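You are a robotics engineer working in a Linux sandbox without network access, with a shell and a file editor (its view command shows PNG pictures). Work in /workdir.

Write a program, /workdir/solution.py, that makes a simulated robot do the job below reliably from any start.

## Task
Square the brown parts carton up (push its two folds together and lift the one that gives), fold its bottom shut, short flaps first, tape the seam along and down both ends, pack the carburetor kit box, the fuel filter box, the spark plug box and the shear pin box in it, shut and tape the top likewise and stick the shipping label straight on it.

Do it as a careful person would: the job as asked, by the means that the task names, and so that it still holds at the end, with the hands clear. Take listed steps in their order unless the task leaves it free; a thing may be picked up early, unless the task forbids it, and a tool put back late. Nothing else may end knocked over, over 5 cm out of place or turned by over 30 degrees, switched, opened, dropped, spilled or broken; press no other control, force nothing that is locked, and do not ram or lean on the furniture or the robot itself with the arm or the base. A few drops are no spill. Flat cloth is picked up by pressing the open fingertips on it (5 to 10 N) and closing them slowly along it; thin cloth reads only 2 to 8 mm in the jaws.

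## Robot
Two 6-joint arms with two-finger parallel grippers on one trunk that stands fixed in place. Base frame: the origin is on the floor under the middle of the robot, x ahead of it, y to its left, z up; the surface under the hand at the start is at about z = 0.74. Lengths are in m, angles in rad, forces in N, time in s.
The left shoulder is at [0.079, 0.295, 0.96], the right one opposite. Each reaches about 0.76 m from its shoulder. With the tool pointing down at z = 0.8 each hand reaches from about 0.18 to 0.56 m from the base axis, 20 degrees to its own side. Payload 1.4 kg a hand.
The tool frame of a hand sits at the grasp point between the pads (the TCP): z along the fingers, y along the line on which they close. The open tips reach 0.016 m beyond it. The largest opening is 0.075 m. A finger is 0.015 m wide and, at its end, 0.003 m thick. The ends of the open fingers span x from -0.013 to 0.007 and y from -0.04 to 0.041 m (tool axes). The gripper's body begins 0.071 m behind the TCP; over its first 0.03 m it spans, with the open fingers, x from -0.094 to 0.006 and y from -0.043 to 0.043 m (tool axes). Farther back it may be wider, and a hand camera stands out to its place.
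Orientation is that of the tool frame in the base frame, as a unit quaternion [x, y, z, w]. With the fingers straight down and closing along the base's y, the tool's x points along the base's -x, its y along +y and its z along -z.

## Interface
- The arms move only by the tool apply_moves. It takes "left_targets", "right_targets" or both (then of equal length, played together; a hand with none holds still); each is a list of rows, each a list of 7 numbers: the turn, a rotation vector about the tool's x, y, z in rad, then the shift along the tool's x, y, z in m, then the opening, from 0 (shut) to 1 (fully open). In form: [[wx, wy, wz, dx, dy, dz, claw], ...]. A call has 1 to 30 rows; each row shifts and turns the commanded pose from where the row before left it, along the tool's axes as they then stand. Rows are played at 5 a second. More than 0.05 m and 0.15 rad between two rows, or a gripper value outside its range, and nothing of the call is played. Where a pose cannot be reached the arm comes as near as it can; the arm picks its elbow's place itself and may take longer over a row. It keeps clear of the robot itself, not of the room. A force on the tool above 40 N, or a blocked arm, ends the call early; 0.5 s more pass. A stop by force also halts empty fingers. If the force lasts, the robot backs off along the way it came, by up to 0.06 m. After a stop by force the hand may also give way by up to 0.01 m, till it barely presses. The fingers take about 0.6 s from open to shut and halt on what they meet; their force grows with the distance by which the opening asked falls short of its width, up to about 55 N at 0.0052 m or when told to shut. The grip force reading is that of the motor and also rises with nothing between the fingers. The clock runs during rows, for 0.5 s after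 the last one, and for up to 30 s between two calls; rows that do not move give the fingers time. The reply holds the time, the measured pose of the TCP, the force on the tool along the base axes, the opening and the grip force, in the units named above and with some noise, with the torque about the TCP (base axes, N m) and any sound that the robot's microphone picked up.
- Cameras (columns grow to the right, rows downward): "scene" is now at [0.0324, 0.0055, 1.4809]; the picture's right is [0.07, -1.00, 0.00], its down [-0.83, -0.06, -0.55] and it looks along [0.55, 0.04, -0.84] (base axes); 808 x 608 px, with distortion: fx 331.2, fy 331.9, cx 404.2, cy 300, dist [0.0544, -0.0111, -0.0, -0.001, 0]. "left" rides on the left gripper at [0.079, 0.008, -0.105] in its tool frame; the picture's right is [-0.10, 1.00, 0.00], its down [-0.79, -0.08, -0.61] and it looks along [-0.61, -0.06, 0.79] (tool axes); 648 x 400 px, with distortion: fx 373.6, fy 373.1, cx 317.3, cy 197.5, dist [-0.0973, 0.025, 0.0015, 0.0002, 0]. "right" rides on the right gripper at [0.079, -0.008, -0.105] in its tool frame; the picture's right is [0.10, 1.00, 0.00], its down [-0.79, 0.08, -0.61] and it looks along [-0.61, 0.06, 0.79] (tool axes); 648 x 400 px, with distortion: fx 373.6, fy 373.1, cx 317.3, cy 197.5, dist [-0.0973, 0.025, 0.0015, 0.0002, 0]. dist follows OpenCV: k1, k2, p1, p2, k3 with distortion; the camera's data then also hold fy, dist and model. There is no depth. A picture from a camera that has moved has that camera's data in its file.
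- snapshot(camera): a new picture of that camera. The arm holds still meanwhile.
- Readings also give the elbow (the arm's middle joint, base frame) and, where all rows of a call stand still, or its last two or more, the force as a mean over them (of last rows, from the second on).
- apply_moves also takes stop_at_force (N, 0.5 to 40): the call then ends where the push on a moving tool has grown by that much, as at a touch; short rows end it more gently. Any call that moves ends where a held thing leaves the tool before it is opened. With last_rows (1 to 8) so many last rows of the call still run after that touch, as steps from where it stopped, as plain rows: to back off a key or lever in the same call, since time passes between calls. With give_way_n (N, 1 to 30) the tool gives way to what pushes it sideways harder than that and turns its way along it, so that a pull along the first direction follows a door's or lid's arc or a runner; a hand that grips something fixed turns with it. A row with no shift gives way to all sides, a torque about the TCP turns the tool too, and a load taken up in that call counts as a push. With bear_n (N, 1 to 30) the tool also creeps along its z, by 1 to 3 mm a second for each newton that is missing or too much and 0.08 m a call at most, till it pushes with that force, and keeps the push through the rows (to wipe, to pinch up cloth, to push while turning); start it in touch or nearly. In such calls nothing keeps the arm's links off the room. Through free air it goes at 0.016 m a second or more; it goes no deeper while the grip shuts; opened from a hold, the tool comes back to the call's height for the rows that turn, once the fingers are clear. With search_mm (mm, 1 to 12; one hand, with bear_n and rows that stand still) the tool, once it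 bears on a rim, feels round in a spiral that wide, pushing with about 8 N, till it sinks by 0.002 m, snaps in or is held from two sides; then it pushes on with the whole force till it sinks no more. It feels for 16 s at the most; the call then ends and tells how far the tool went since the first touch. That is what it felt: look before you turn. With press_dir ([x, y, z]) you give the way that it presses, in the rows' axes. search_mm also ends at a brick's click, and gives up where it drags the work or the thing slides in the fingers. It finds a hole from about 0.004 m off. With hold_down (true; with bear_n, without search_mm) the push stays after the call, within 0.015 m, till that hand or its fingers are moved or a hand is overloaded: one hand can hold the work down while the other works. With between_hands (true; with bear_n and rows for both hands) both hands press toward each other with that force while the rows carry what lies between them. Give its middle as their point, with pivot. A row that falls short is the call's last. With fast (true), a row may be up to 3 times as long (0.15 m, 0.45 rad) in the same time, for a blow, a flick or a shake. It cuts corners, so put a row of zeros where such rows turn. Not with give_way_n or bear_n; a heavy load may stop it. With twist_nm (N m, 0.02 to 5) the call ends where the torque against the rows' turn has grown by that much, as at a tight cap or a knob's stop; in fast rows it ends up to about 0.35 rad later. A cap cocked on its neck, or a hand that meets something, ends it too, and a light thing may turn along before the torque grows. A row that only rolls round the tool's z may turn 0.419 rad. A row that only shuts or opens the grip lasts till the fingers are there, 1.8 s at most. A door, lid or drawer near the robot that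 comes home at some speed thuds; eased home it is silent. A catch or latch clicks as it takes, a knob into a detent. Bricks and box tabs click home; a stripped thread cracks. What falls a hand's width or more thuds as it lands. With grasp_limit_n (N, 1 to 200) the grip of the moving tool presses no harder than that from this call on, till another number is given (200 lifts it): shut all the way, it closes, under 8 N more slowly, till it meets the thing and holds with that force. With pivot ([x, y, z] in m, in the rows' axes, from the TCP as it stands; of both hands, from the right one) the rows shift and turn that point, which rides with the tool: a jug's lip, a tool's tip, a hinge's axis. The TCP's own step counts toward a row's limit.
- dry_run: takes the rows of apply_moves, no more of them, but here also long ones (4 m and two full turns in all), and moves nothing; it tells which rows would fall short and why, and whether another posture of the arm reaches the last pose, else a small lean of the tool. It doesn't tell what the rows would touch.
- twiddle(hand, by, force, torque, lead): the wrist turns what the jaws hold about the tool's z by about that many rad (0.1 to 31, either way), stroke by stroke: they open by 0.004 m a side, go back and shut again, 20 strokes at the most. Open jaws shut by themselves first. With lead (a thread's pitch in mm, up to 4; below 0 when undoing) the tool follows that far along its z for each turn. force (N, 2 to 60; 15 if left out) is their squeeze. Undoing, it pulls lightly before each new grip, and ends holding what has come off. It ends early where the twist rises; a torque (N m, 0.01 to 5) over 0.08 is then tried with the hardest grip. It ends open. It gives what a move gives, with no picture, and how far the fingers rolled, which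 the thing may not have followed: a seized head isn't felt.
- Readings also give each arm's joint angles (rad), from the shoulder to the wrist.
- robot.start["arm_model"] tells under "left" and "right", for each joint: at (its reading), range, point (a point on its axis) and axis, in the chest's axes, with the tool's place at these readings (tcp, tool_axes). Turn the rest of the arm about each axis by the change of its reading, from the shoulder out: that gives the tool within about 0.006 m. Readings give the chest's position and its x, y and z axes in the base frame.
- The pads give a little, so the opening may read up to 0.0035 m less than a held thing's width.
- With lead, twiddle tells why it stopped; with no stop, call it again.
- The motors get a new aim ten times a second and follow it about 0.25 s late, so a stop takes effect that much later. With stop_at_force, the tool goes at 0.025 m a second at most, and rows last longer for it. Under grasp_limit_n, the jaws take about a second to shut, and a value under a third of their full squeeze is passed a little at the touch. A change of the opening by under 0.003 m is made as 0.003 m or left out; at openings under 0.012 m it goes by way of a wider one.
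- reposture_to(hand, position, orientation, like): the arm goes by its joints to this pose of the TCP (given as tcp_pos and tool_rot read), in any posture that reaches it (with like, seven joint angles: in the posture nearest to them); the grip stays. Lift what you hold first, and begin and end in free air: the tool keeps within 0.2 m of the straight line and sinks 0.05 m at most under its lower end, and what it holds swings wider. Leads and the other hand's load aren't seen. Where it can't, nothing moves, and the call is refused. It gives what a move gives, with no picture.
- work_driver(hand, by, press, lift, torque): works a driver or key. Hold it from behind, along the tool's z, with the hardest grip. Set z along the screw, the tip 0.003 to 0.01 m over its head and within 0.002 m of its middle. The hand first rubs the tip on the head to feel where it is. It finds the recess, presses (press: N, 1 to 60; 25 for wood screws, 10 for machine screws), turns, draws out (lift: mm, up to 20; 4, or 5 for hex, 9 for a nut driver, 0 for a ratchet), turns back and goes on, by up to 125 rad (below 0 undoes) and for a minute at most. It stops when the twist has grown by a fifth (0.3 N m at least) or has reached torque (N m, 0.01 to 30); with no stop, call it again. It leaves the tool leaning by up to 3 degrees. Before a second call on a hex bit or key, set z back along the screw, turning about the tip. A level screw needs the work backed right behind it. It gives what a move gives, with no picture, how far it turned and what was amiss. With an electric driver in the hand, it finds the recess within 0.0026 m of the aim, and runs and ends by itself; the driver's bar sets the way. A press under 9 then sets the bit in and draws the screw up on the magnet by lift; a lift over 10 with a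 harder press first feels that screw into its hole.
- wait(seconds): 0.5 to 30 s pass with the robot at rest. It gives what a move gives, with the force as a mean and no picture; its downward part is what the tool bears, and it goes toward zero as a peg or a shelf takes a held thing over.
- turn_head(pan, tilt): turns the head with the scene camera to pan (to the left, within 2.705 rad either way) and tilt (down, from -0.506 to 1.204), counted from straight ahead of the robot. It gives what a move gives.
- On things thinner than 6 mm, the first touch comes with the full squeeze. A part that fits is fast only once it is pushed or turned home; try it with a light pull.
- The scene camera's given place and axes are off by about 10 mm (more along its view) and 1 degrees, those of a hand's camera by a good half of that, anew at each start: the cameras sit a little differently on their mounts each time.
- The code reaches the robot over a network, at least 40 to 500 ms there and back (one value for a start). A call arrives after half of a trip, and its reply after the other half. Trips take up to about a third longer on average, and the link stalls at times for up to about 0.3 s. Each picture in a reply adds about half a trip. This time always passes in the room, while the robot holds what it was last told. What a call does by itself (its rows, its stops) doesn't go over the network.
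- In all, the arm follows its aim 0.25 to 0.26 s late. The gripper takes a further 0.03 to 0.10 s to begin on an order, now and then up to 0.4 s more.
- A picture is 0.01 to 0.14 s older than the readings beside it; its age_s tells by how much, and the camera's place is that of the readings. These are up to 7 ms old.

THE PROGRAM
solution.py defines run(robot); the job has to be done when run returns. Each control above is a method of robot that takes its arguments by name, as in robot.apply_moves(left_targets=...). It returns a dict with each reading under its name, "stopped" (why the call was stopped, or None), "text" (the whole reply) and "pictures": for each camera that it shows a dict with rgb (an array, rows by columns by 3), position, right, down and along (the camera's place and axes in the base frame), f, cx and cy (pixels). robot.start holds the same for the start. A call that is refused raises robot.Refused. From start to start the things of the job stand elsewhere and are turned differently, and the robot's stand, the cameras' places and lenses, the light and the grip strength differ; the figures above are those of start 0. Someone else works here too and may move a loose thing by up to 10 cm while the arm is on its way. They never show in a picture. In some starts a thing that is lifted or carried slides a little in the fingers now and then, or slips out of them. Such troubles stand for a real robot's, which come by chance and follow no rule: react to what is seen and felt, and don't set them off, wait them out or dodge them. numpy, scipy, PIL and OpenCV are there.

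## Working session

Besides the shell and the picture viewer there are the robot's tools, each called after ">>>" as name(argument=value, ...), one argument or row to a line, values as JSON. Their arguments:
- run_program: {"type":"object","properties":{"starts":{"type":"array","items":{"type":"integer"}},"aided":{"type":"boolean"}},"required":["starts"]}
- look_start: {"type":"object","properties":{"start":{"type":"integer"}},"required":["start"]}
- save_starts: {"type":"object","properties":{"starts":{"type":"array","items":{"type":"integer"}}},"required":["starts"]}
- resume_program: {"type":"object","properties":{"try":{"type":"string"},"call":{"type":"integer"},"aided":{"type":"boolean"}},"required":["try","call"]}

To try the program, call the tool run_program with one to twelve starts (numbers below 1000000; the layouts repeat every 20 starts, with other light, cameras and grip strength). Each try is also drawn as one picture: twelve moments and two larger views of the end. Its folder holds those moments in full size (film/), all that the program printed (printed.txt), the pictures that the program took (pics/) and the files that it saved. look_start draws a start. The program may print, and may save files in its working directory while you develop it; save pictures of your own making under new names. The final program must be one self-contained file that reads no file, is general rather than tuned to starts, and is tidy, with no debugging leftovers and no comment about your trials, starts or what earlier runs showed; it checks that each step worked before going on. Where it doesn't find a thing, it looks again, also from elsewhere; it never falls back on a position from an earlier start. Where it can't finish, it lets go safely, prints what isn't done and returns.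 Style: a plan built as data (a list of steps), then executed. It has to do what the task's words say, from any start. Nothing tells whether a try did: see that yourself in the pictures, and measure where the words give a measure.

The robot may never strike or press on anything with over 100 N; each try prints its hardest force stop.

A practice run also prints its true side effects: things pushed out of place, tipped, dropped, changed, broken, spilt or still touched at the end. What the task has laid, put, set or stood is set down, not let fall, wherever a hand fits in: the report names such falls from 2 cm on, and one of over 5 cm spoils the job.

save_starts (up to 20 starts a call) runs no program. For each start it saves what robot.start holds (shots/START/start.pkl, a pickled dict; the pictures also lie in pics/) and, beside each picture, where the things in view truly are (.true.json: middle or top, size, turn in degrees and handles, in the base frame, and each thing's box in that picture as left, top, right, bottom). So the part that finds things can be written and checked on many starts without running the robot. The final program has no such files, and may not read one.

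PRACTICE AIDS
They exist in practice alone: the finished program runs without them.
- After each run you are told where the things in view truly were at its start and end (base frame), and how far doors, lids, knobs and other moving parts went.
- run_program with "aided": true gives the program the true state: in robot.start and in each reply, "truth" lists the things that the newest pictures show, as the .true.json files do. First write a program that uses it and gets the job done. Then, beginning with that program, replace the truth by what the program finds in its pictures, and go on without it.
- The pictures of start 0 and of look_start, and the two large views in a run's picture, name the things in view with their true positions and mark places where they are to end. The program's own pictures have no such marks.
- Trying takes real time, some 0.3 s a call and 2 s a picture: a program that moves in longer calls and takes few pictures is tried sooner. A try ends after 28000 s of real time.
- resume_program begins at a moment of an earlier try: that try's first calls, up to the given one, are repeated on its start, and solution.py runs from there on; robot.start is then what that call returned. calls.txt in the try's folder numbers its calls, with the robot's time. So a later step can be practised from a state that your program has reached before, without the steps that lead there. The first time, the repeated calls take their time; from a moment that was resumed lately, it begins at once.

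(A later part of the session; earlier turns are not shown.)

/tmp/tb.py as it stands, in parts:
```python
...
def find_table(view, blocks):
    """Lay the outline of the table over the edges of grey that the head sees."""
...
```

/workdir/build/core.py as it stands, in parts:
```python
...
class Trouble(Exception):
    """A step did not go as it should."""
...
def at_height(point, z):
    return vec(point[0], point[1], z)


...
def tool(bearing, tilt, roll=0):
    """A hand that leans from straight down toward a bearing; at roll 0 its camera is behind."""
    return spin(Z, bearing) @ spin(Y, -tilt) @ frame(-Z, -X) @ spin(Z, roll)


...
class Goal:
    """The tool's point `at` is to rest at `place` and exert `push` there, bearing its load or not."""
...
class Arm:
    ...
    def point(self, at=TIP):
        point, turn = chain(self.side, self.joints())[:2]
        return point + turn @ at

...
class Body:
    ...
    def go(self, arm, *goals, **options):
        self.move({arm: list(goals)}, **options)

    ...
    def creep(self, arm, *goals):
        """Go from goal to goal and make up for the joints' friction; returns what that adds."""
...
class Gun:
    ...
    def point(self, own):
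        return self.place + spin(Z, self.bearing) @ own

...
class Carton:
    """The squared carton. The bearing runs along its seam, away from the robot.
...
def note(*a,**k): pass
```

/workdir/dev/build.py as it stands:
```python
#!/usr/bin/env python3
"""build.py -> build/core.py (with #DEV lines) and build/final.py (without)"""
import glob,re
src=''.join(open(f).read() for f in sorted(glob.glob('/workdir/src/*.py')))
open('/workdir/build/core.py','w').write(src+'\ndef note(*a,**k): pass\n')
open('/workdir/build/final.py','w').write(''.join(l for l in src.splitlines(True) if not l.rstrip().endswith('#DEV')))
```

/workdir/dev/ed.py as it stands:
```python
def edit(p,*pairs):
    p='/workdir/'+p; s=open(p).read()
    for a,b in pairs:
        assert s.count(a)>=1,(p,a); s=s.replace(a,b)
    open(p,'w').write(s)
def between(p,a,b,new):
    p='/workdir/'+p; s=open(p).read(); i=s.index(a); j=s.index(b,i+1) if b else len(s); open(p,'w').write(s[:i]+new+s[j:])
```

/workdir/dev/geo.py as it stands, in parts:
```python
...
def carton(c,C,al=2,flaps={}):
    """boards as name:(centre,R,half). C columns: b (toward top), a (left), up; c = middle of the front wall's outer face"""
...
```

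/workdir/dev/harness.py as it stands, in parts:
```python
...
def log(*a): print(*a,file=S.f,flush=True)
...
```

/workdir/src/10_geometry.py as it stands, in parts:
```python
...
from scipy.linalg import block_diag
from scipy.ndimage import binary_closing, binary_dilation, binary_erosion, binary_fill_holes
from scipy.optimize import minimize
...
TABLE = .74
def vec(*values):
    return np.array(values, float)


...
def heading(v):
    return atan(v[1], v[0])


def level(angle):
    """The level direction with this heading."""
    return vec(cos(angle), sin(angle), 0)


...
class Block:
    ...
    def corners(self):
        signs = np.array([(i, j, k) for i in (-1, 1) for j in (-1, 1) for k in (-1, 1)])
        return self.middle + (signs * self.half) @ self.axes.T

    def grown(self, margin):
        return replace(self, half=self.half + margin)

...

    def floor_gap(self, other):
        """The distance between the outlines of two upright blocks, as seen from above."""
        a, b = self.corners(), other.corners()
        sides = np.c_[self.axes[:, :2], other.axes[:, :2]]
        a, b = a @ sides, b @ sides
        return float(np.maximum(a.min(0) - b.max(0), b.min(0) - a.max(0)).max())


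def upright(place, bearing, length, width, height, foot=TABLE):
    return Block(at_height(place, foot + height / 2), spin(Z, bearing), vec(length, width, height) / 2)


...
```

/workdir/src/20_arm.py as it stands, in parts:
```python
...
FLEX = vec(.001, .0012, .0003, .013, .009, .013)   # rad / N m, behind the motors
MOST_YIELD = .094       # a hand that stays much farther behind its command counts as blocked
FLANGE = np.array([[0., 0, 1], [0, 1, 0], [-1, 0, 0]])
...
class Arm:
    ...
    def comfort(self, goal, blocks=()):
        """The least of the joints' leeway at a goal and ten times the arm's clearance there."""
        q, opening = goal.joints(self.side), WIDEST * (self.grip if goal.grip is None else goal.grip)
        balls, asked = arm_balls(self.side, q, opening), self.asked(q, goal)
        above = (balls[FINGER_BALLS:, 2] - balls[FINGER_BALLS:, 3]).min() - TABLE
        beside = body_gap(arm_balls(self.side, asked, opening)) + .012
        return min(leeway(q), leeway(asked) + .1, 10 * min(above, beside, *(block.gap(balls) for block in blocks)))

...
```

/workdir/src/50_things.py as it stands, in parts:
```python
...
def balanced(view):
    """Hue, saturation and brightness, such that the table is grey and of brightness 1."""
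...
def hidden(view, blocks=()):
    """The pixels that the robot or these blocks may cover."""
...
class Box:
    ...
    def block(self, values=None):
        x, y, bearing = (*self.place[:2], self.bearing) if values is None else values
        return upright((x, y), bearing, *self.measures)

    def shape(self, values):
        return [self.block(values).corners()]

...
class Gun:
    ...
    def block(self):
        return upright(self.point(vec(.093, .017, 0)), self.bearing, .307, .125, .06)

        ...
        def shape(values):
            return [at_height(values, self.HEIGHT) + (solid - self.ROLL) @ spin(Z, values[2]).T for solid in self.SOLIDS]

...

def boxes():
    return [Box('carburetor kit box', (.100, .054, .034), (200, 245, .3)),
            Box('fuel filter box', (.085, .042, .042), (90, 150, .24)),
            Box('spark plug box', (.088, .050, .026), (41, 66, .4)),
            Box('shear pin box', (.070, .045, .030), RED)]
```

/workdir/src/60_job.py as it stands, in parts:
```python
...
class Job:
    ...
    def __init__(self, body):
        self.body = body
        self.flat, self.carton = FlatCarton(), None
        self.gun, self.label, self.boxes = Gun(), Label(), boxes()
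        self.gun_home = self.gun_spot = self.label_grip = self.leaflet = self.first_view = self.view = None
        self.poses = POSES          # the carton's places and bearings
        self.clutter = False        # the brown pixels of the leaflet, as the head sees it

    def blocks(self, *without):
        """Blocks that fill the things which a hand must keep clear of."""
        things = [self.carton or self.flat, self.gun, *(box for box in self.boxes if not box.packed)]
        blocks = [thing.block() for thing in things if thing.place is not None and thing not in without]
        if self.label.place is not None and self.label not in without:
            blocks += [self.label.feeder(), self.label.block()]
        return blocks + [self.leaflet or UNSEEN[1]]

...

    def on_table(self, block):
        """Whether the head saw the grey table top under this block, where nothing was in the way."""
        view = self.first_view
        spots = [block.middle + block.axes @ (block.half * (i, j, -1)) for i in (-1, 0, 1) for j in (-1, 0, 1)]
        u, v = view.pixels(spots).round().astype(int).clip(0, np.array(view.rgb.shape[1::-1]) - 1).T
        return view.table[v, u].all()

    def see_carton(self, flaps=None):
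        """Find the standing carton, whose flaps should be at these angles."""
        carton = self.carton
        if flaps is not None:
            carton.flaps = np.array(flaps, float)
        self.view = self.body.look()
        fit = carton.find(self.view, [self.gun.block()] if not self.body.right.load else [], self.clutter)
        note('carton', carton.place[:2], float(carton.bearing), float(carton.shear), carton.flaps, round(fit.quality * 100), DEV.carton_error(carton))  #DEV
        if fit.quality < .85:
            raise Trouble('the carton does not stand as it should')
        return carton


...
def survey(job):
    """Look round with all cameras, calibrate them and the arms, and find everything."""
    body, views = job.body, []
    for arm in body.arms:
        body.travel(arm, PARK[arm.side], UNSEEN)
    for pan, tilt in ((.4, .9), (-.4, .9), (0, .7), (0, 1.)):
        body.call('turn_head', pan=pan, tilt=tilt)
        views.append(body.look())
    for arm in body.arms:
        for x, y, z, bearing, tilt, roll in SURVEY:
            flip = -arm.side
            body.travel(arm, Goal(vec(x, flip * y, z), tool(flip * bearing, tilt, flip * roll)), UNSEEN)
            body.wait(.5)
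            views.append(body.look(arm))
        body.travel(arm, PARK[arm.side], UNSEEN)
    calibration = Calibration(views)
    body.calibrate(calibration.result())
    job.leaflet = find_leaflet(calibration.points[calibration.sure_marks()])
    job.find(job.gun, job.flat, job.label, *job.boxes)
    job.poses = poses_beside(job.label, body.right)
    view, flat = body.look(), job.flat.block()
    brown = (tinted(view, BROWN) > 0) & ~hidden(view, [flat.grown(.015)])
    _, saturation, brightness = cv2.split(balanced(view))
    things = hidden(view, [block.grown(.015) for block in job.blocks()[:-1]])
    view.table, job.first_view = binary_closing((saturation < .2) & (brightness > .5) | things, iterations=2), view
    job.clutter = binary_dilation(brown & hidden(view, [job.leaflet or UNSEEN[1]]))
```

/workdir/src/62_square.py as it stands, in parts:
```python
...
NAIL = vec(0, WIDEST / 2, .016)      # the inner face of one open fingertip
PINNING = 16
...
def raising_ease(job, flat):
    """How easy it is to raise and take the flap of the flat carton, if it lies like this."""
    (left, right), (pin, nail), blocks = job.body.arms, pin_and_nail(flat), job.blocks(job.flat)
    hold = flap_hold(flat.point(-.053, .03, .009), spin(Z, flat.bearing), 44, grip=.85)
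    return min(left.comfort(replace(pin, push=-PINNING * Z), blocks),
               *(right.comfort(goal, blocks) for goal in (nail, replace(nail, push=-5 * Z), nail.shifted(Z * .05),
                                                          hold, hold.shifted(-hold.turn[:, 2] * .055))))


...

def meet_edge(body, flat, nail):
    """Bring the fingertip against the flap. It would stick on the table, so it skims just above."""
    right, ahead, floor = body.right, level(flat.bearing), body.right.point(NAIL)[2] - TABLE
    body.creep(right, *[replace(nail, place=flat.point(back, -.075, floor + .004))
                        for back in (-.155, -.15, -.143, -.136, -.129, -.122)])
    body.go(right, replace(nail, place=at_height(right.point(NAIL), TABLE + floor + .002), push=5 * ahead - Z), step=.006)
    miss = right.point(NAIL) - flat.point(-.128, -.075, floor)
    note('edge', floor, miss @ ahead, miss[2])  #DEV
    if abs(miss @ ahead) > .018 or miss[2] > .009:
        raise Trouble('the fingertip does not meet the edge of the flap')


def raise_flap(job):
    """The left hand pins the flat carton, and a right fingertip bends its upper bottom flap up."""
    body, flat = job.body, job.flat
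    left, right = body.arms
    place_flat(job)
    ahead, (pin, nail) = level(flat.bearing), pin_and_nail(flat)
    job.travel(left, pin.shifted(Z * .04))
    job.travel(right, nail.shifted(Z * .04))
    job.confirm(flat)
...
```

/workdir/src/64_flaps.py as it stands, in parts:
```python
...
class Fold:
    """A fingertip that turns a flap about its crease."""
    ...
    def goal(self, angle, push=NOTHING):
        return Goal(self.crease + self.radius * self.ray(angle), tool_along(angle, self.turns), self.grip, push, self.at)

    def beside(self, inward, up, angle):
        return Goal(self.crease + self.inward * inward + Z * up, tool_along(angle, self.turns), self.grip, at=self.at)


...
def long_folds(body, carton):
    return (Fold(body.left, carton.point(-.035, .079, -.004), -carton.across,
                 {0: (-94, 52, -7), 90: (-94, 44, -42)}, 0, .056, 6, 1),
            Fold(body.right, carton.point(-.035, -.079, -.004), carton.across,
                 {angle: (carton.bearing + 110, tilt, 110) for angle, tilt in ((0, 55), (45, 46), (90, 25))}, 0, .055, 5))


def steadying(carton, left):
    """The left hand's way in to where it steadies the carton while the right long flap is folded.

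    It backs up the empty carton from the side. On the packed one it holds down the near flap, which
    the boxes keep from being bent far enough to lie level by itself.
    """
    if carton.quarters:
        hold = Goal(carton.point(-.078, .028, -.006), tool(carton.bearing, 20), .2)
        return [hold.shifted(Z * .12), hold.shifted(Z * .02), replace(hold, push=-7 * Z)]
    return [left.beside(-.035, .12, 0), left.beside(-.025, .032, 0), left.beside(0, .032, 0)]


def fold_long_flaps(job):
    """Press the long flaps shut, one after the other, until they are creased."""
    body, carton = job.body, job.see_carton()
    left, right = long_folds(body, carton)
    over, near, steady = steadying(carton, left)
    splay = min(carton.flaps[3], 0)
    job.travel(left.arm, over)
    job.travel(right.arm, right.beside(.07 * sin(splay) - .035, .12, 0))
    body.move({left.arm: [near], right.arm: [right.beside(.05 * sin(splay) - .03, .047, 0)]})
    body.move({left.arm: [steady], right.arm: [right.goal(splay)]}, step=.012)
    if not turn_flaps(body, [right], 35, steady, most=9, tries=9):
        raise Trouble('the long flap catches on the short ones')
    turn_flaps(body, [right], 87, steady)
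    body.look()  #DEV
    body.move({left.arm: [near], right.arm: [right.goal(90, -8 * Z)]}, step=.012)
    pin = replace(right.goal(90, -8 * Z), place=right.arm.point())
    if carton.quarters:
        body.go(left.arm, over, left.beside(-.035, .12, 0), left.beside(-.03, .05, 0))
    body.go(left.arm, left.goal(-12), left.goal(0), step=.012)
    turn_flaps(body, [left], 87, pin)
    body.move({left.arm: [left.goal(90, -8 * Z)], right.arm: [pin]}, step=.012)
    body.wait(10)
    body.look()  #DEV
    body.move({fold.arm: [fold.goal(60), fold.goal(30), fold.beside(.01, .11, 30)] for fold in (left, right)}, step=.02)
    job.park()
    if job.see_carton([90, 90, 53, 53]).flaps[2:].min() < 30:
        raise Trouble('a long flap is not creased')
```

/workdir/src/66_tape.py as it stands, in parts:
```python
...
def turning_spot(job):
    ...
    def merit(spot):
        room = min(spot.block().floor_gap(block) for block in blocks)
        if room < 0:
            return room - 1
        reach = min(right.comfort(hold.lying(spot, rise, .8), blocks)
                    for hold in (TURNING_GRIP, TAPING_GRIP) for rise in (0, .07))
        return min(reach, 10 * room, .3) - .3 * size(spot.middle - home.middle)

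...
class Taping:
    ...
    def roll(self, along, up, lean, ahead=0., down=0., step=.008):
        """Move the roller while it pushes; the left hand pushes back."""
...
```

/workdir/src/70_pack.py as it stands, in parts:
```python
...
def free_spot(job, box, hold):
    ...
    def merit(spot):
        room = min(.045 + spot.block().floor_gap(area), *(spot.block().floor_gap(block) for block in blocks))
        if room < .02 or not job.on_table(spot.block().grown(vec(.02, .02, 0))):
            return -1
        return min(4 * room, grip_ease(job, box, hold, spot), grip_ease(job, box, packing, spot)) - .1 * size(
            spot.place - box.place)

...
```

```bash
cd /workdir; dev/py <<'EOF'
from ed import *
edit('src/10_geometry.py',("""    def floor_gap(self, other):""","""    def inset(self, points):
        \"\"\"How far points lie within the outline of an upright block, as seen from above.\"\"\"
        return float((self.half - np.abs((points - self.middle) @ self.axes))[..., :2].min())

    def floor_gap(self, other):"""),("binary_closing, ",""))
edit('src/50_things.py',("""def boxes():""",'''def find_table(view, blocks):
    """Lay the outline of the table top over the edges of the grey that the head sees."""
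    step, depth, width = .005, 150, 270
    _, saturation, brightness = cv2.split(balanced(view))
    grey = np.minimum((.25 - saturation) / .1, (.55 - np.abs(np.log(brightness))) / .2).clip(0, 1)
    layers = np.dstack([np.log(view.rgb + 10.), grey]).astype(np.float32)
    layers[hidden(view, blocks) | binary_dilation(view.rgb.max(2) == 0, iterations=3)] = np.nan
    cells = np.arange(-200, 200) * step

    def best(bearing):
        spots = vec(.55, -.05, TABLE) + cells[:, None, None] * level(bearing) + cells[:, None] * level(bearing + 90)
        pixels = view.pixels(spots).reshape(*spots.shape[:2], 2).astype(np.float32)
        above = cv2.remap(layers, pixels, None, cv2.INTER_LINEAR, borderValue=[np.nan] * 4)
        score = .6 * cv2.blur(np.nan_to_num(above[..., 3] - .5), (width, depth))
        for axis, half, side in ((0, depth // 2, (width, 1)), (1, width // 2, (1, depth))):
            contrast = np.minimum(np.linalg.norm(np.gradient(above[..., :3], axis=axis), axis=2) / .1, 1)
            for way in (-1, 1):
                edge = np.nan_to_num(contrast * np.roll(above[..., 3], 2 * way, axis))
                score += np.roll(cv2.blur(edge, side), -way * half, axis)
        peak = np.unravel_index(score.argmax(), score.shape)
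        return score[peak], upright(spots[peak], bearing, depth * step, width * step, 0)

    return max(map(best, np.arange(-60, 61, 1.)), key=lambda pair: pair[0])[1]


def boxes():'''))
between('src/60_job.py',"    def on_table(self, block):","    def see_carton","")
edit('src/60_job.py',("self.leaflet = self.first_view = self.view","self.leaflet = self.table = self.view"),
("""    _, saturation, brightness = cv2.split(balanced(view))
    things = hidden(view, [block.grown(.015) for block in job.blocks()[:-1]])
    view.table, job.first_view = binary_closing((saturation < .2) & (brightness > .5) | things, iterations=2), view
""","""    job.table = find_table(view, [block.grown(.01) for block in job.blocks()[:-1]])
    note('table', job.table.middle - job.table.axes[:, 0] * .375, heading(job.table.axes[:, 0]))  #DEV
"""))
edit('src/70_pack.py',("not job.on_table(spot.block().grown(vec(.02, .02, 0)))","job.table.inset(spot.block().corners()) < .02"))
edit('src/62_square.py',("""    return min(left.comfort(replace(pin, push=-PINNING * Z), blocks),""","""    return min(10 * job.table.inset(nail.place), left.comfort(replace(pin, push=-PINNING * Z), blocks),"""))
edit('src/66_tape.py',("""        room = min(spot.block().floor_gap(block) for block in blocks)
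        if room < 0:
            return room - 1
        reach""","""        room = min(job.table.inset(np.array([spot.place, spot.middle])) - .02,
                   *(spot.block().floor_gap(block) for block in blocks))
        if room < 0:
            return room - 1
        reach"""))
edit('src/20_arm.py',("MOST_YIELD = .094 ","MOST_YIELD = .088 "))
EOF
grep -n "level_with\|heights" src/*.py; cat src/30_camera.py | sed -n 60,193p; cat dev/tops.py; dev/lg 085_start3 0 140 150 | grep -n "TROUBLE\|edge\|flap \|blocked\|==" | head -50
```

```text
src/30_camera.py:111:        self.heights = np.full(self.mark.max() + 1, np.nan)
src/30_camera.py:120:        sums = np.zeros((len(self.heights), *values.shape[1:]))
src/30_camera.py:156:                rise = self.heights - self.points[:, 2]
src/30_camera.py:182:    def level_with(self, blocks):
src/30_camera.py:187:            self.heights[above & (np.abs(local[:, 2] - block.half[2]) < .02)] = block.middle[2] + block.half[2]
    rows, best = np.arange(len(unlike)), unlike.argmin(1)
    two = np.partition(unlike, 1, axis=1)
    moved = np.linalg.norm(slopes_a - slopes_b[best], axis=1) > .007
    rows = rows[(unlike.argmin(0)[best] == rows) & (two[:, 0] < .6 * two[:, 1]) & moved]
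    if len(rows) < 10:
        return []
    _, fits = cv2.findEssentialMat(slopes_a[rows], slopes_b[best[rows]], np.eye(3), cv2.RANSAC, .999, .003)
    if fits is None or fits.sum() < 10:
        return []
    rows = rows[fits.ravel() > 0]
    return list(zip(rows, best[rows]))


def sightings(views):
    """Marks that show in several views: for each sighting its mark, its view and its slopes."""
    found = [features(view) for view in views]
    parent = {}

    def root(key):
        while parent.setdefault(key, key) != key:
            parent[key] = key = parent[parent[key]]
        return key

    for i in range(len(views)):
        for j in range(i):
            for a, b in matches(found[i], found[j]):
                parent[root((i, *found[i][0][a]))] = root((j, *found[j][0][b]))
    tracks = {}
    for key in list(parent):
        tracks.setdefault(root(key), []).append(key)
    tracks = [track for track in tracks.values() if len({key[0] for key in track}) == len(track) > 2]
    if len(tracks) < 40:
        raise Trouble('the cameras see too little in common')
    table = np.array([(n, *key) for n, track in enumerate(tracks) for key in track])
    return table[:, 0].astype(int), table[:, 1].astype(int), table[:, 2:]


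class Calibration:
    """Bundle adjustment of the cameras' mounts and of the joints' offsets and flex."""
    PART = {0: slice(0, 6), 1: slice(6, 24), -1: slice(24, 42)}
    HAND = np.r_[.004, .004, .006, [.007] * 3, .015, .01, .01, .025, .035, .04, FLEX * .2]
    SPREAD = np.r_[.007, .007, .012, [.013] * 3, HAND, HAND]
    USUAL = np.r_[np.zeros(18), FLEX, np.zeros(12), FLEX]
    JITTER = {0: [.0002] * 3 + [.001] * 3, 1: [.0005] * 3 + [.002] * 3, -1: [.0005] * 3 + [.002] * 3}

    def __init__(self, views):
        self.views = views
        self.mark, self.view, self.slopes = sightings(views)
        self.spread = np.concatenate([self.SPREAD] + [self.JITTER[view.side] for view in views])
        self.usual = np.r_[self.USUAL, np.zeros(6 * len(views))]
        self.errors = self.usual.copy()
        self.heights = np.full(self.mark.max() + 1, np.nan)
        places, axes, _ = self.cameras()
        rays = np.einsum('kij,kj->ki', axes[self.view], np.c_[self.slopes, np.ones(len(self.slopes))])
        across = np.eye(3) - rays[:, :, None] * rays[:, None, :] / (rays ** 2).sum(1)[:, None, None]
        pull = self.per_mark(np.einsum('kij,kj->ki', across, places[self.view])) + 1e-4 * vec(.7, 0, .8)
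        self.points = np.linalg.solve(self.per_mark(across) + 1e-4 * np.eye(3), pull[..., None])[..., 0]
        self.adjust(40, 20, 10, 5, 3, 2, 1.5, 1, 1, 1)

    def per_mark(self, values):
        sums = np.zeros((len(self.heights), *values.shape[1:]))
        np.add.at(sums, self.mark, values)
        return sums

    def cameras(self):
        """All camera poses, and how they change with the errors."""
        places, axes, change = [], [], np.zeros((len(self.views), 6, len(self.errors)))
        for k, view in enumerate(self.views):
            part, own = self.PART[view.side], slice(42 + 6 * k, 48 + 6 * k)
            place, turn = view.pose(self.errors[part])
            for j, nudge in enumerate(np.eye(part.stop - part.start) * 1e-5, part.start):
                nudged = view.pose(self.errors[part] + nudge)
                twist = nudged[1] @ turn.T
                change[k, :, j] = np.r_[nudged[0] - place, twist[2, 1], twist[0, 2], twist[1, 0]] / 1e-5
            change[k, :, own] = np.eye(6)
            places.append(place + self.errors[own][:3])
            axes.append(from_rotvec(self.errors[own][3:]) @ turn)
        return np.array(places), np.array(axes), change.reshape(-1, len(self.errors))

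    def adjust(self, *tolerances):
        """One robust Gauss-Newton step for each tolerance, in pixels."""
        count = len(self.views)
        for tolerance in tolerances:
            places, axes, change = self.cameras()
            axes = axes[self.view]
            for settle in (True, True, False):
                rays = self.points[self.mark] - places[self.view]
                local = np.einsum('kj,kji->ki', rays, axes)
                depth = np.maximum(local[:, 2:], .05)
                miss = 370 * (self.slopes - local[:, :2] / depth)
                self.miss = np.linalg.norm(miss, axis=1)
                trust = (depth[:, 0] > .17) / (tolerance + self.miss ** 2 / tolerance) ** 2
                by_point = (axes.transpose(0, 2, 1)[:, :2] - (local[:, :2] / depth)[:, :, None]
                            * axes[:, None, :, 2]) * 370 / depth[:, :, None]
                firm = self.per_mark(np.einsum('k,kai,kaj->kij', trust, by_point, by_point)) + 100 * np.eye(3)
                pull = self.per_mark(np.einsum('k,kai,ka->ki', trust, by_point, miss))
                rise = self.heights - self.points[:, 2]
                hold = np.nan_to_num(1 / (.003 + rise ** 2 / .003) ** 2)
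                firm[:, 2, 2] += hold
                pull[:, 2] += hold * np.nan_to_num(rise)
                give = np.linalg.inv(firm)
                if settle:
                    self.points += np.einsum('nij,nj->ni', give, pull)
            by_camera = np.concatenate([-by_point, np.cross(by_point, rays[:, None, :])], 2)
            own, force = np.zeros((count, 6, 6)), np.zeros((count, 6))
            np.add.at(own, self.view, np.einsum('k,kai,kaj->kij', trust, by_camera, by_camera))
            np.add.at(force, self.view, np.einsum('k,kai,ka->ki', trust, by_camera, miss))
            link = np.zeros((count, 6, len(self.points), 3))
            link[self.view, :, self.mark] = np.einsum('k,kai,kaj->kij', trust, by_camera, by_point)
            passed = np.einsum('vinj,njk->vink', link, give, optimize=True).reshape(6 * count, -1)
            link = link.reshape(6 * count, -1)
            self.normal = change.T @ (block_diag(*own) - passed @ link.T) @ change + np.diag(self.spread ** -2)
            step = np.linalg.solve(self.normal, change.T @ (force.ravel() - passed @ pull.ravel())
                                   - (self.errors - self.usual) / self.spread ** 2)
            self.errors += step
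            self.points += np.einsum('nij,nj->ni', give, pull - (link.T @ (change @ step)).reshape(-1, 3))

    def sure_marks(self):
        """Which marks were seen well from both a hand and elsewhere."""
        from_hand = np.array([view.side != 0 for view in self.views])[self.view]
        return self.per_mark((self.miss < 1) * from_hand * 1.) >= 3

    def level_with(self, blocks):
        """Adjust again, with the marks on top of these blocks held at their known height."""
        for block in blocks:
            local = (self.points - block.middle) @ block.axes
            above = (np.abs(local[:, :2]) < block.half[:2] - .004).all(1)
            self.heights[above & (np.abs(local[:, 2] - block.half[2]) < .02)] = block.middle[2] + block.half[2]
        self.adjust(1, 1, 1, 1)

    def result(self):
        return {side: self.errors[part].copy() for side, part in self.PART.items()}


"""first views (after the survey) of all layouts, seen from above"""
from d import *
import harness,glob,cv2,pickle,os
def first_views(s,run=None):
    for d in sorted(glob.glob(f'/workdir/runs/{run or "0[789]?"}_start{s}'),reverse=True):
        ck=sorted(glob.glob(d+'/ck01_*'),key=lambda f:int(f.rsplit('_')[-1][:-4]))
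        if ck and glob.glob(d+'/ck00_0*'):
            n=int(ck[0].rsplit('_')[-1][:-4])
            fs=[f for f in sorted(glob.glob(d+'/v*.pkl')) if int(os.path.basename(f)[1:4])<=n]
            return fs,ck[0]
def top(v,res=.005):
    xs,ys=np.arange(1.1,-.2,-res),np.arange(.8,-.9,-res)
    P=np.stack(np.broadcast_arrays(xs[:,None],ys[None,:],TABLE),-1)
    uv=v.pixels(P).reshape(len(xs),len(ys),2).astype(np.float32)
    return cv2.remap(v.rgb,uv[...,0],uv[...,1],cv2.INTER_LINEAR)
if __name__=='__main__':
    ims=[]
    for s in range(20):
        fs,_=first_views(s); v=harness.load_view([f for f in fs if 'scene' in f][-1]); im=top(v).copy()
        for x in (.2,.4): cv2.line(im,(0,round((1.1-x)/.005)),(12,round((1.1-x)/.005)),(255,0,0),1)
        cv2.putText(im,str(s),(5,18),0,.6,(255,255,0),2); ims.append(im)
    cv2.imwrite('/workdir/pics/a.png',np.vstack([np.hstack(ims[i:i+5]) for i in range(0,20,5)])[...,::-1])
2:== 0 look round (call 0, t 0)
45:== 1 move the boxes out of the way (call 63, t 106)
52:TROUBLE 1 Trouble('the carburetor kit box is not where it was')
59:== 1 move the boxes out of the way (call 76, t 122)
123:== 2 raise a flap of the flat carton (call 146, t 212)
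160:#183 R 317,19,761 e-20,5,-6 o75 >edge -0m 1m 4m >flap 0m 75m 7
161:#184 L 432,50,749 e42,-38,55 o0 R 319,18,776 e-30,-4,-31 o75 >flap 11.8 75m 7
162:#185 L 432,48,750 e48,-41,55 o0 R 322,15,787 e-35,-2,-34 o75 >flap 20.7 74m 7
163:#186 L 431,47,750 e52,-43,55 o0 R 328,12,799 e-38,-2,-33 o75 >flap 30.5 73m 7
164:#187 L 432,47,750 e56,-43,55 o0 R 340,10,813 e-35,-1,-28 o75 >flap 45.1 72m 7
165:#188 L 435,44,755 e62,-47,59 o0 R 338,7,811 e-50,2,-37 o75 stopped in row 2 (left hand): the arm was blocked (hand on something outside); the command
166:print: Trying to raise a flap of the flat carton: a move ended early (stopped in row 2 (left hand): the arm was blocked (hand o
167:TROUBLE 2 Trouble('a move ended early (stopped in row 2 (left hand): the arm was blocked (hand on something outside); the commanded pose is now the me
176:== 2 raise a flap of the flat carton (call 196, t 307)
189:#209 R 348,1,767 e-9,3,-2 o75 >edge -1m 22m 9m
190:print: Trying to raise a flap of the flat carton: the fingertip does not meet the edge of the flap.
191:TROUBLE 2 Trouble('the fingertip does not meet the edge of the flap')
192:@ meet_edge:1380 < raise_flap:1395 < carry_out:2446
198:== 2 raise a flap of the flat carton (call 215, t 343)
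211:#228 R 365,-5,767 e-12,0,-4 o75 >edge -1m 21m 9m
212:print: Trying to raise a flap of the flat carton: the fingertip does not meet the edge of the flap.
213:TROUBLE 2 Trouble('the fingertip does not meet the edge of the flap')
214:@ meet_edge:1380 < raise_flap:1395 < carry_out:2446
220:== 2 raise a flap of the flat carton (call 234, t 378)
233:#247 R 375,-9,768 e-11,-1,-4 o75 >edge -1m 22m 10m
234:print: Trying to raise a flap of the flat carton: the fingertip does not meet the edge of the flap.
235:TROUBLE 2 Trouble('the fingertip does not meet the edge of the flap')
236:@ meet_edge:1380 < raise_flap:1395 < carry_out:2446
242:print: Not done: raise a flap of the flat carton; take the carton by that flap; square the carton; stand it bottom up; fold the
```

```bash
cd /workdir; sed -n '/^== 2/,$p' runs/085_start3/log.txt | cut -c1-200 | sed -n 30,100p
```

```text
#167 L 438,170,744 e0,-6,13 o0 R 406,-7,747 e-7,-14,15 o0   | lw2
#168 L 434,171,788 e-3,1,-6 o0 R 404,-11,788 e-2,-3,-8 o0   | lw2
#169 L 262,503,1031 e2,3,2 o75   | lw2
#170 R 262,-504,1031 e2,-3,1 o75   | 
#171 look scene | 
    find flat carton ([423,75,740] -10.9 95 100)
    ease 300m
#172 L 432,46,796 e0,4,3 o14   | lw2
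#173 R 291,29,800 e1,4,3 o75   | lw2
#174 look scene | lw2
    confirm flat carton [-1,0,0]
#175 L 432,50,749 e16,-28,53 o0 R 287,24,757 e5,7,12 o75   | lw2
#176 L 433,50,749 e33,-36,55 o0   | lw2
#177 R 287,21,756 e-2,-3,-4 o75   | lw2
    miss [3,3,5]
#178 R 294,24,759 e-2,-1,-4 o75   | lw2
    miss [1,-1,1]
#179 R 302,19,760 e-2,-3,-3 o75   | lw2
    miss [0,2,1]
#180 R 309,20,763 e-2,-3,-1 o75   | lw2
    miss [0,1,-2]
#181 R 317,19,765 e-1,-2,1 o75   | lw2
    miss [-1,0,-4]
#182 R 317,19,763 e-5,-1,2 o75   | lw2
    miss [5,-1,-2]
#183 R 317,19,761 e-20,5,-6 o75   | lw2
    edge -0m 1m 4m
    flap 0m 75m 7
#184 L 432,50,749 e42,-38,55 o0 R 319,18,776 e-30,-4,-31 o75   | lw2
    flap 11.8 75m 7
#185 L 432,48,750 e48,-41,55 o0 R 322,15,787 e-35,-2,-34 o75   | lw2
    flap 20.7 74m 7
#186 L 431,47,750 e52,-43,55 o0 R 328,12,799 e-38,-2,-33 o75   | lw2
    flap 30.5 73m 7
#187 L 432,47,750 e56,-43,55 o0 R 340,10,813 e-35,-1,-28 o75   | lw2
    flap 45.1 72m 7
#188 L 435,44,755 e62,-47,59 o0 R 338,7,811 e-50,2,-37 o75 stopped in row 2 (left hand): the arm was blocked (hand on something outside); the command  | lw2
  print: Trying to raise a flap of the flat carton: a move ended early (stopped in row 2 (left hand): the arm was blocked (hand o
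TROUBLE 2 Trouble('a move ended early (stopped in row 2 (left hand): the arm was blocked (hand on something outside); the commanded pose is now the measured one)')
  @ play:611 < move:640 < raise_flap:1412 < carry_out:2446
#189 look scene | bbf-22 lw2
#190 L 422,51,815 e-9,3,-13 o0   | bbf-22 lw2
#191 reposture_to   | bbf-22 lw2
#192 R 347,7,890 e2,-1,-5 o75   | bbf-22 lw2
#193 reposture_to   | bbf-22 lw2
#194 L 265,502,1031 e4,3,1 o75   | bbf-22 lw2
#195 R 263,-503,1030 e2,-2,0 o75   | 
#196 wait   | 
== 2 raise a flap of the flat carton (call 196, t 307)
#197 look scene | 
    find flat carton ([430,66,740] -6.3 95 100)
    ease 368m
#198 L 444,36,798 e2,1,5 o0   | bbf-22 lw2
#199 R 299,6,800 e-2,1,2 o75   | bbf-22 lw2
#200 look scene | lw2
    confirm flat carton [-1,-1,0]
#201 L 440,40,749 e21,-32,55 o0 R 299,4,756 e6,7,11 o75   | lw2
#202 L 441,40,749 e38,-39,58 o0   | lw2
#203 R 298,3,755 e-2,-1,-4 o75   | lw2
    miss [3,1,4]
#204 R 304,3,758 e-3,-1,-4 o75   | lw2
    miss [2,1,2]
#205 R 313,4,762 e-2,0,-1 o75   | lw2
    miss [0,-1,-1]
#206 R 320,1,763 e-2,-2,0 o75   | lw2
    miss [-1,1,-3]
#207 R 328,1,765 e-1,-2,3 o75   | lw2
    miss [-1,0,-5]
#208 R 333,-1,762 e-3,-3,3 o75   | lw2
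    miss [1,2,-2]
#209 R 348,1,767 e-9,3,-2 o75   | lw2
```

```bash
cd /workdir; dev/py <<'EOF'
from ed import *
edit('src/30_camera.py',("        self.heights = np.full(self.mark.max() + 1, np.nan)\n",""),("len(self.heights)","self.mark.max() + 1"),
("""                rise = self.heights - self.points[:, 2]
                hold = np.nan_to_num(1 / (.003 + rise ** 2 / .003) ** 2)
                firm[:, 2, 2] += hold
                pull[:, 2] += hold * np.nan_to_num(rise)
""",""))
between('src/30_camera.py',"    def level_with","    def result","")
between('src/62_square.py',"def meet_edge","def raise_flap",'''def meet_edge(body, flat, nail):
    """Bring the fingertip against the flap, or under it if it is partly raised; returns where its crease is.

    The fingertip would stick on the table, so it skims just above.
    """
    right, ahead, floor = body.right, level(flat.bearing), body.right.point(NAIL)[2] - TABLE
    body.creep(right, *[replace(nail, place=flat.point(back, -.075, floor + .004))
                        for back in (-.155, -.15, -.143, -.136, -.129, -.122)])
    body.go(right, replace(nail, place=at_height(right.point(NAIL), TABLE + floor + .002), push=5 * ahead - Z), step=.006)
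    miss = right.point(NAIL) - flat.point(-.128, -.075, floor)
    note('edge', floor, miss @ ahead, miss[2])  #DEV
    if miss @ ahead < -.018:
        raise Trouble('the fingertip does not reach the edge of the flap')
    if miss @ ahead > .016 or miss[2] > .009:
        return flat.point(-.053, -.075, floor + .004)
    return right.point(NAIL) + ahead * Carton.FLAP


''')
edit('src/62_square.py',("""    meet_edge(body, flat, nail)
    crease, force, last = right.point(NAIL) + ahead * Carton.FLAP, 7, None""","""    crease, force, last = meet_edge(body, flat, nail), 7, None"""))
edit('src/64_flaps.py',("""    return (Fold(body.left, carton.point(-.035, .079, -.004), -carton.across,""","""    along, last = (-.07, 40) if carton.quarters else (-.035, 25)
    return (Fold(body.left, carton.point(along, .079, -.004), -carton.across,"""),
("carton.point(-.035, -.079, -.004)","carton.point(along, -.079, -.004)"),("(45, 46), (90, 25))","(45, 46), (90, last))"),
("hold = Goal(carton.point(-.078, .028, -.006), tool(carton.bearing, 20), .2)","hold = Goal(carton.point(-.075, .03, -.006), tool(carton.bearing, 20), 0)"),
("""    pin = replace(right.goal(90, -8 * Z), place=right.arm.point())
    if carton.quarters:
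        body.go(left.arm, over, left.beside(-.035, .12, 0), left.beside(-.03, .05, 0))
""","""    pin = Goal(right.arm.point(), tool(carton.bearing + 110, 25, 110), 0, -8 * Z)
    if carton.quarters:
        body.go(left.arm, over, left.beside(-.035, .12, 0), left.beside(-.03, .05, 0))
        body.go(right.arm, pin, step=.012)
"""))
EOF
python3 dev/build.py; grep -h "edge " runs/08[125]_start*/log.txt | awk '{printf "%s/%s ", $3,$4}'; echo; dev/lg 085_start16 236 300 170
```

```text
3m/3m 4m/2m -1m/3m -3m/5m -0m/1m -2m/1m 2m/3m 2m/2m 3m/3m 3m/4m 3m/3m 5m/3m -4m/-1m -1m/1m 1m/2m 1m/2m -0m/2m 0m/2m -1m/1m -1m/1m -9m/-1m -1m/1m -1m/0m 1m/4m 22m/9m to/raise Trouble('the/fingertip 21m/9m to/raise Trouble('the/fingertip 22m/10m to/raise Trouble('the/fingertip -25m/-2m to/raise Trouble('the/fingertip -24m/-1m to/raise Trouble('the/fingertip -24m/-2m to/raise Trouble('the/fingertip -23m/5m to/raise Trouble('the/fingertip 
### 085_start16
TROUBLE 8 Trouble('a move ended early (stopped in row 15 (right hand): the held thing left the tool; the commanded pose is now the measured one)')
@ play:611 < travel:665 < lay_gun:1718 < turn_gun:1752 < carry_out:2446
TROUBLE 10 Trouble('the roller is not on top of the carton')
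@ far_end:1850 < tape:1912 < carry_out:2446
TROUBLE 10 Trouble('the roller is not on top of the carton')
@ far_end:1850 < tape:1912 < carry_out:2446
TROUBLE 10 Trouble('the tape does not run in one piece down the near end')
@ near_end:1900 < tape:1917 < carry_out:2446
TROUBLE 17 Trouble('the carburetor kit box is not where it was')
@ see_box:2086 < grip_box:2103 < pack:2192 < carry_out:2446
TROUBLE 22 Trouble('a long flap is not creased')
@ fold_long_flaps:1663 < carry_out:2446
TROUBLE 22 Trouble('a long flap is not creased')
@ fold_long_flaps:1663 < carry_out:2446
TROUBLE 22 Trouble('a long flap is not creased')
@ fold_long_flaps:1663 < carry_out:2446
TROUBLE 22 Trouble('a long flap is not creased')
@ fold_long_flaps:1663 < carry_out:2446
END FAIL 22 t 1957 real 2162
```

```bash
cd /workdir; cat dev/lg; awk '/^#277 /,/^#298 /' runs/085_start16/log.txt | cut -c1-190; echo; awk '/^#395 /,/^#437 /' runs/085_start16/log.txt | grep "roller\|bias" | cut -c1-120 | tail -22
```

```text
#!/usr/bin/env python3
"""lg RUN[_startS] [from-step] [to-step] [width] : compact log; state only when it changes"""
import sys,glob,re
run=sys.argv[1]; a=int(sys.argv[2]) if len(sys.argv)>2 else 0; b=int(sys.argv[3]) if len(sys.argv)>3 else 99; W=int(sys.argv[4]) if len(sys.argv)>4 else 170
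for d in sorted(glob.glob(f'/workdir/runs/{run}' if '_' in run else f'/workdir/runs/{run}_*'),key=lambda s:int(s.rsplit('start')[1])):
    print('###',d.split('/')[-1]); k=0; last={}; out=[]
    for l in open(d+'/log.txt'):
        l=l.rstrip()
        if l.startswith('== '): k=int(l.split()[1])
        st=''
        if '|' in l and not l.startswith('    '):
            l,_,c=l.rpartition('|'); cur={re.match(r'[A-Za-z]+',t).group():t for t in c.split()}
            if 'C' in cur and len(cur)>=len(last)-2-9*(k<5 or len(cur)>3): st=' '.join([t for n,t in cur.items() if last.get(n)!=t]+[n+'0' for n in last if n not in cur]); last=cur
        if not(a<=k<=b) and not l.startswith(('END','FAIL','  @','TROUBLE')): continue
        l=' '.join(l.split(' ')) if l.startswith('    ') else ' '.join(l.split())
        m=re.search(r'L \S+ \S+ o\d+ (?=R)',l)
        if m:
            if m.group()==globals().get('pl'): l=l.replace(pl,'')
            pl=m.group()
        if l.startswith('    ') and out: out[-1]+=' >'+l.strip(); continue
        if re.match(r'#\d+ (wait|turn_head)$',l) and not st: continue
        out.append(l+(' | '+st if st else ''))
    print('\n'.join(x[:W] for x in out))
#277 R 308,-371,749 e0,1,2 o22   | C[413,-39,869]y152t90 bbf53 lbf90 lw87
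#278 R 304,-372,786 e-12,8,-16 o22   | C[413,-39,869]y152t90 bbf53 lbf90 lw87 rbf90
    gun [-8,24,2]
#279 wait   | C[413,-39,869]y152t90 bbf53 lbf90 lw87 rbf90
== 10 tape the bottom (call 279, t 485)
#280 L 333,-20,1017 e-9,-2,1 o75   | C[413,-39,869]y152t90 bbf53 fbf53 lbf90 rbf90
#281 L 329,-17,932 e20,-33,46 o75   | C[413,-39,869]y152t90 bbf82 fbf83 lbf90 rbf90
#282 L 327,-24,928 e23,-43,51 o29   | C[414,-36,869]y152t90 bbf90 fbf53 lbf90 rbf90
    straddle [-10,-13,2]
#283 look scene | C[414,-36,869]y152t90 bbf90 fbf53 ftf3 lbf90 lw87 rbf90
#284 R 567,-124,1141 e7,-4,-44 o22   | C[414,-36,869]y152t90 bbf90 fbf53 ftf3 lbf90 lw87 rbf90
#285 L 328,-24,927 e23,-43,51 o29 R 566,-122,1064 e-2,-1,-30 o22   | C[414,-36,869]y152t90 bbf90 fbf53 ftf3 lbf90 lw87 rbf90
    roller [152,0,-33] [153,2,-27] [0,-4]
#286 L 328,-24,927 e23,-43,51 o29 R 546,-111,1039 e0,-2,-40 o22   | C[414,-36,869]y152t90 bbf90 fbf53 ftf3 lbf90 lw87 rbf90
    roller [126,-2,-57] [132,-5,-51] [1,0]
#287 L 328,-24,927 e23,-43,51 o29 R 538,-106,1043 e1,-4,-41 o22   | C[414,-36,869]y152t90 bbf90 fbf53 ftf3 lbf90 lw87 rbf90
    roller [117,-1,-53] [121,-3,-48] [2,2]
#288 L 328,-24,927 e23,-43,51 o29 R 534,-104,1048 e6,-8,-38 o22   | C[414,-36,869]y152t90 bbf90 fbf53 ftf3 lbf90 lw87 rbf90
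    roller [117,1,-49] [123,0,-44] [1,2]
#289 L 328,-24,927 e23,-43,51 o29 R 528,-103,1052 e10,-12,-34 o22   | C[414,-36,869]y152t90 bbf90 fbf53 ftf3 lbf90 lw87 rbf90
    roller [118,1,-46] [122,-1,-40] [1,1]
#290 L 327,-23,926 e-3,-23,39 o29 R 541,-109,1058 e44,-30,6 o22  heard: rip | C[414,-36,869]y152t90 bbf90 fbf53 ftf2 lbf90 lw88 rbf90
    roller [127,0,-39] [122,-5,-37] [1,-2]
#291 L 327,-23,926 e-3,-23,39 o29 R 544,-111,1063 e43,-29,-3 o22   | C[414,-36,869]y152t90 bbf90 fbf53 ftf2 lbf90 lw88 rbf90
    roller [121,-2,-33] [120,-7,-33] [3,0]
#292 L 327,-23,926 e-3,-23,39 o29 R 544,-111,1063 e46,-32,-15 o22   | C[414,-36,869]y152t90 bbf90 fbf53 ftf2 lbf90 lw88 rbf90
    roller [122,-4,-33] [121,-8,-32] [5,7]
#293 L 327,-23,926 e-3,-23,39 o29 R 543,-107,1074 e47,-32,-16 o22   | C[414,-36,869]y152t90 bbf90 fbf53 ftf2 lbf90 lw88 rbf90
    roller [122,-1,-22] [121,-5,-19] [6,10]
#294 L 327,-23,926 e-3,-23,39 o29 R 541,-105,1084 e47,-32,-16 o22  heard: rip | C[414,-36,869]y152t90 bbf90 fbf53 ftf2 lbf90 lw88 rbf90
    roller [122,-1,-13] [120,-6,-10] [6,12]
#295 L 327,-23,927 e-2,-24,39 o29 R 540,-103,1091 e45,-31,-17 o22   | C[414,-36,869]y152t90 bbf90 fbf53 ftf2 lbf90 lw88 rbf90
    roller [121,0,-6] [120,-5,-3] [7,13]
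#296 L 328,-24,927 e10,-33,45 o29 R 530,-96,1103 e18,-15,-27 o22   | C[413,-35,869]y152t90 bbf90 fbf52 ftf2 lbf90 lw89 rbf90
    roller [103,2,7] [109,-1,11] [5,10]
#297 L 328,-24,927 e23,-42,51 o29 R 508,-97,1072 e16,-16,-14 o22   | C[412,-35,869]y152t90 bbf90 fbf52 ftf2 lbf90 lw89 rbf90
    roller [114,-23,-24] [121,-26,-21] [20,0]
  print: Trying to tape the bottom: the roller is not on top of the carton.
TROUBLE 10 Trouble('the roller is not on top of the carton')
  @ far_end:1850 < tape:1912 < carry_out:2446
#298 look scene | C[412,-35,869]y152t90 bbf90 fbf52 ftf2 lbf90 lw89 rbf90

    roller [-43,2,16] [-42,-8,18] [-6,0]
    roller [-70,1,17] [-72,-10,18] [-7,0]
    roller [-86,-5,14] [-88,-19,14] [-3,0]
    roller [-89,-8,14] [-94,-20,13] [2,0]
    roller [-87,-6,13] [-94,-20,12] [6,0]
    roller [-89,-3,13] [-94,-20,12] [9,0]
    roller [-89,-3,14] [-94,-20,12] [11,0]
    roller [-88,-3,14] [-94,-21,13] [13,0]
    roller [-91,-4,13] [-96,-21,13] [16,0]
    roller [-95,-3,14] [-100,-20,13] [18,0]
    roller [-99,-2,14] [-104,-20,13] [19,0]
    roller [-123,8,-4] [-128,-5,-3] [13,0]
    roller [-121,15,-15] [-129,1,-14] [3,-2]
    roller [-116,3,-18] [-124,-12,-17] [1,-2]
    roller [-102,-5,-12] [-121,-10,-10] [4,-5]
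    roller [-102,-2,-22] [-121,-7,-19] [6,-9]
    roller [-101,-1,-39] [-123,-4,-36] [6,-10]
    roller [-91,-6,-53] [-124,-4,-52] [11,-10]
    roller [-90,-3,-63] [-124,-1,-61] [13,-5]
    roller [-91,0,-61] [-124,1,-59] [13,-1]
    roller [-146,12,-52] [-179,14,-50] [4,2]
    roller [-154,9,56] [-188,9,59] [-2,5]
```

```bash
cd /workdir; for f in runs/08[1-5]_start*/log.txt; do grep -B1 "straddle \[" $f | tr '\n' ' ' | sed 's/--/\n/g' | while read l; do echo "$l" | grep -o "[bf][bt]f[0-9]*\|straddle.*" | tr '\n' ' '; echo -n "; "; done; grep -B1 "straddle \[" $f | tail -2 | tr '\n' ' ' | grep -o "[bf][bt]f[0-9]*\|straddle.*" | tr '\n' ' '; echo "$(echo $f | cut -d/ -f2)"; done | grep straddle | sed 's/straddle //g' | cut -c1-250; awk '/^#38[0-9] /,/^#395 /' runs/085_start16/log.txt | head -0; grep -n "straddle" -B2 runs/085_start16/log.txt | cut -c1-150
```

```text
bbf90 btf2 fbf90 [-6,1,-2] ; bbf90 btf90 fbf90 ftf90 [-7,0,-4]  081_start11
bbf90 fbf90 ftf2 [-5,0,0] ; bbf90 btf90 fbf90 ftf90 [-3,-2,-1]  081_start13
bbf90 fbf90 [-6,-5,2] ; bbf90 btf90 ftf90 [-5,-6,-1]  081_start16
bbf90 fbf90 ftf3 [-3,-3,3] ; bbf90 fbf90 [-15,-3,2] ; bbf90 fbf90 [-16,-3,2]  081_start17
bbf90 fbf90 ftf2 [-7,-2,1] ; bbf90 btf90 fbf90 ftf90 [-8,-1,-1] ; bbf90 btf90 fbf90 ftf90 [-68,6,-48] ; bbf90 btf90 fbf90 ftf90 [-67,6,-46]  081_start18
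bbf90 fbf90 [-5,1,2] ; btf90 fbf90 ftf90 [-5,3,-1]  081_start19
bbf90 fbf90 ftf4 [-8,-5,0]  081_start4
bbf90 fbf90 [-5,1,2] ; bbf90 btf2 fbf90 [-4,-1,2] ; bbf90 btf2 fbf90 [-4,0,2] ; btf90 fbf90 ftf90 [-3,4,0] ; bbf90 btf90 fbf90 ftf90 [-27,13,-3] ; bbf90 btf90 fbf90 ftf90 [-27,12,-3]  081_start8
bbf90 fbf88 ftf2 [-8,-4,-3]  081_start9
bbf90 fbf90 [-7,-6,1]  082_start0
bbf90 fbf90 [-8,-5,2]  082_start1
bbf90 fbf90 [-4,0,0] ; bbf90 btf2 fbf90 [-6,-1,0]  082_start10
bbf90 fbf90 [-8,1,-1]  082_start12
bbf90 fbf90 [-5,2,-1]  082_start14
bbf90 fbf28 [-8,-5,2] ; bbf90 fbf26 [-8,-7,1] ; bbf90 fbf24 [-8,-9,1] ; bbf46 fbf24 [2,-18,26]  082_start16
bbf90 fbf90 [-6,-5,-3]  082_start9
bbf90 fbf53 [-10,-13,2] ; bbf90 fbf53 [-10,-15,2] ; bbf90 fbf87 [-8,-12,2] ; bbf90 fbf87 ftf [-25,5,3]  085_start16
402-#281 L 329,-17,932 e20,-33,46 o75   | C[413,-39,869]y152t90 bbf82 fbf83 lbf90 rbf90
403-#282 L 327,-24,928 e23,-43,51 o29   | C[414,-36,869]y152t90 bbf90 fbf53 lbf90 rbf90
404:    straddle [-10,-13,2]
--
484-#334 L 333,-10,933 e20,-36,47 o75   | C[416,-32,869]y148t90 bbf77 fbf83 lbf89 rbf89
485-#335 L 332,-14,927 e23,-44,51 o29   | C[416,-31,869]y148t90 bbf90 fbf53 lbf90 rbf90
486:    straddle [-10,-15,2]
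--
566-#387 L 333,-11,933 e21,-35,46 o75   | C[414,-34,869]y148t90 bbf81 fbf83 lbf89 rbf89
567-#388 L 333,-15,928 e25,-42,52 o30   | C[415,-32,869]y148t90 bbf90 fbf87 lbf90 rbf90
568:    straddle [-8,-12,2]
--
708-#473 L 319,5,928 e12,-23,42 o75   | C[408,-33,869]y148t90 bbf90 fbf87 lbf90 rbf90
709-#474 L 325,11,928 e20,-22,53 o29   | C[406,-37,869]y148t90 bbf90 fbf87 ftf-2 lbf90 rbf90
710:    straddle [-25,5,3]
```

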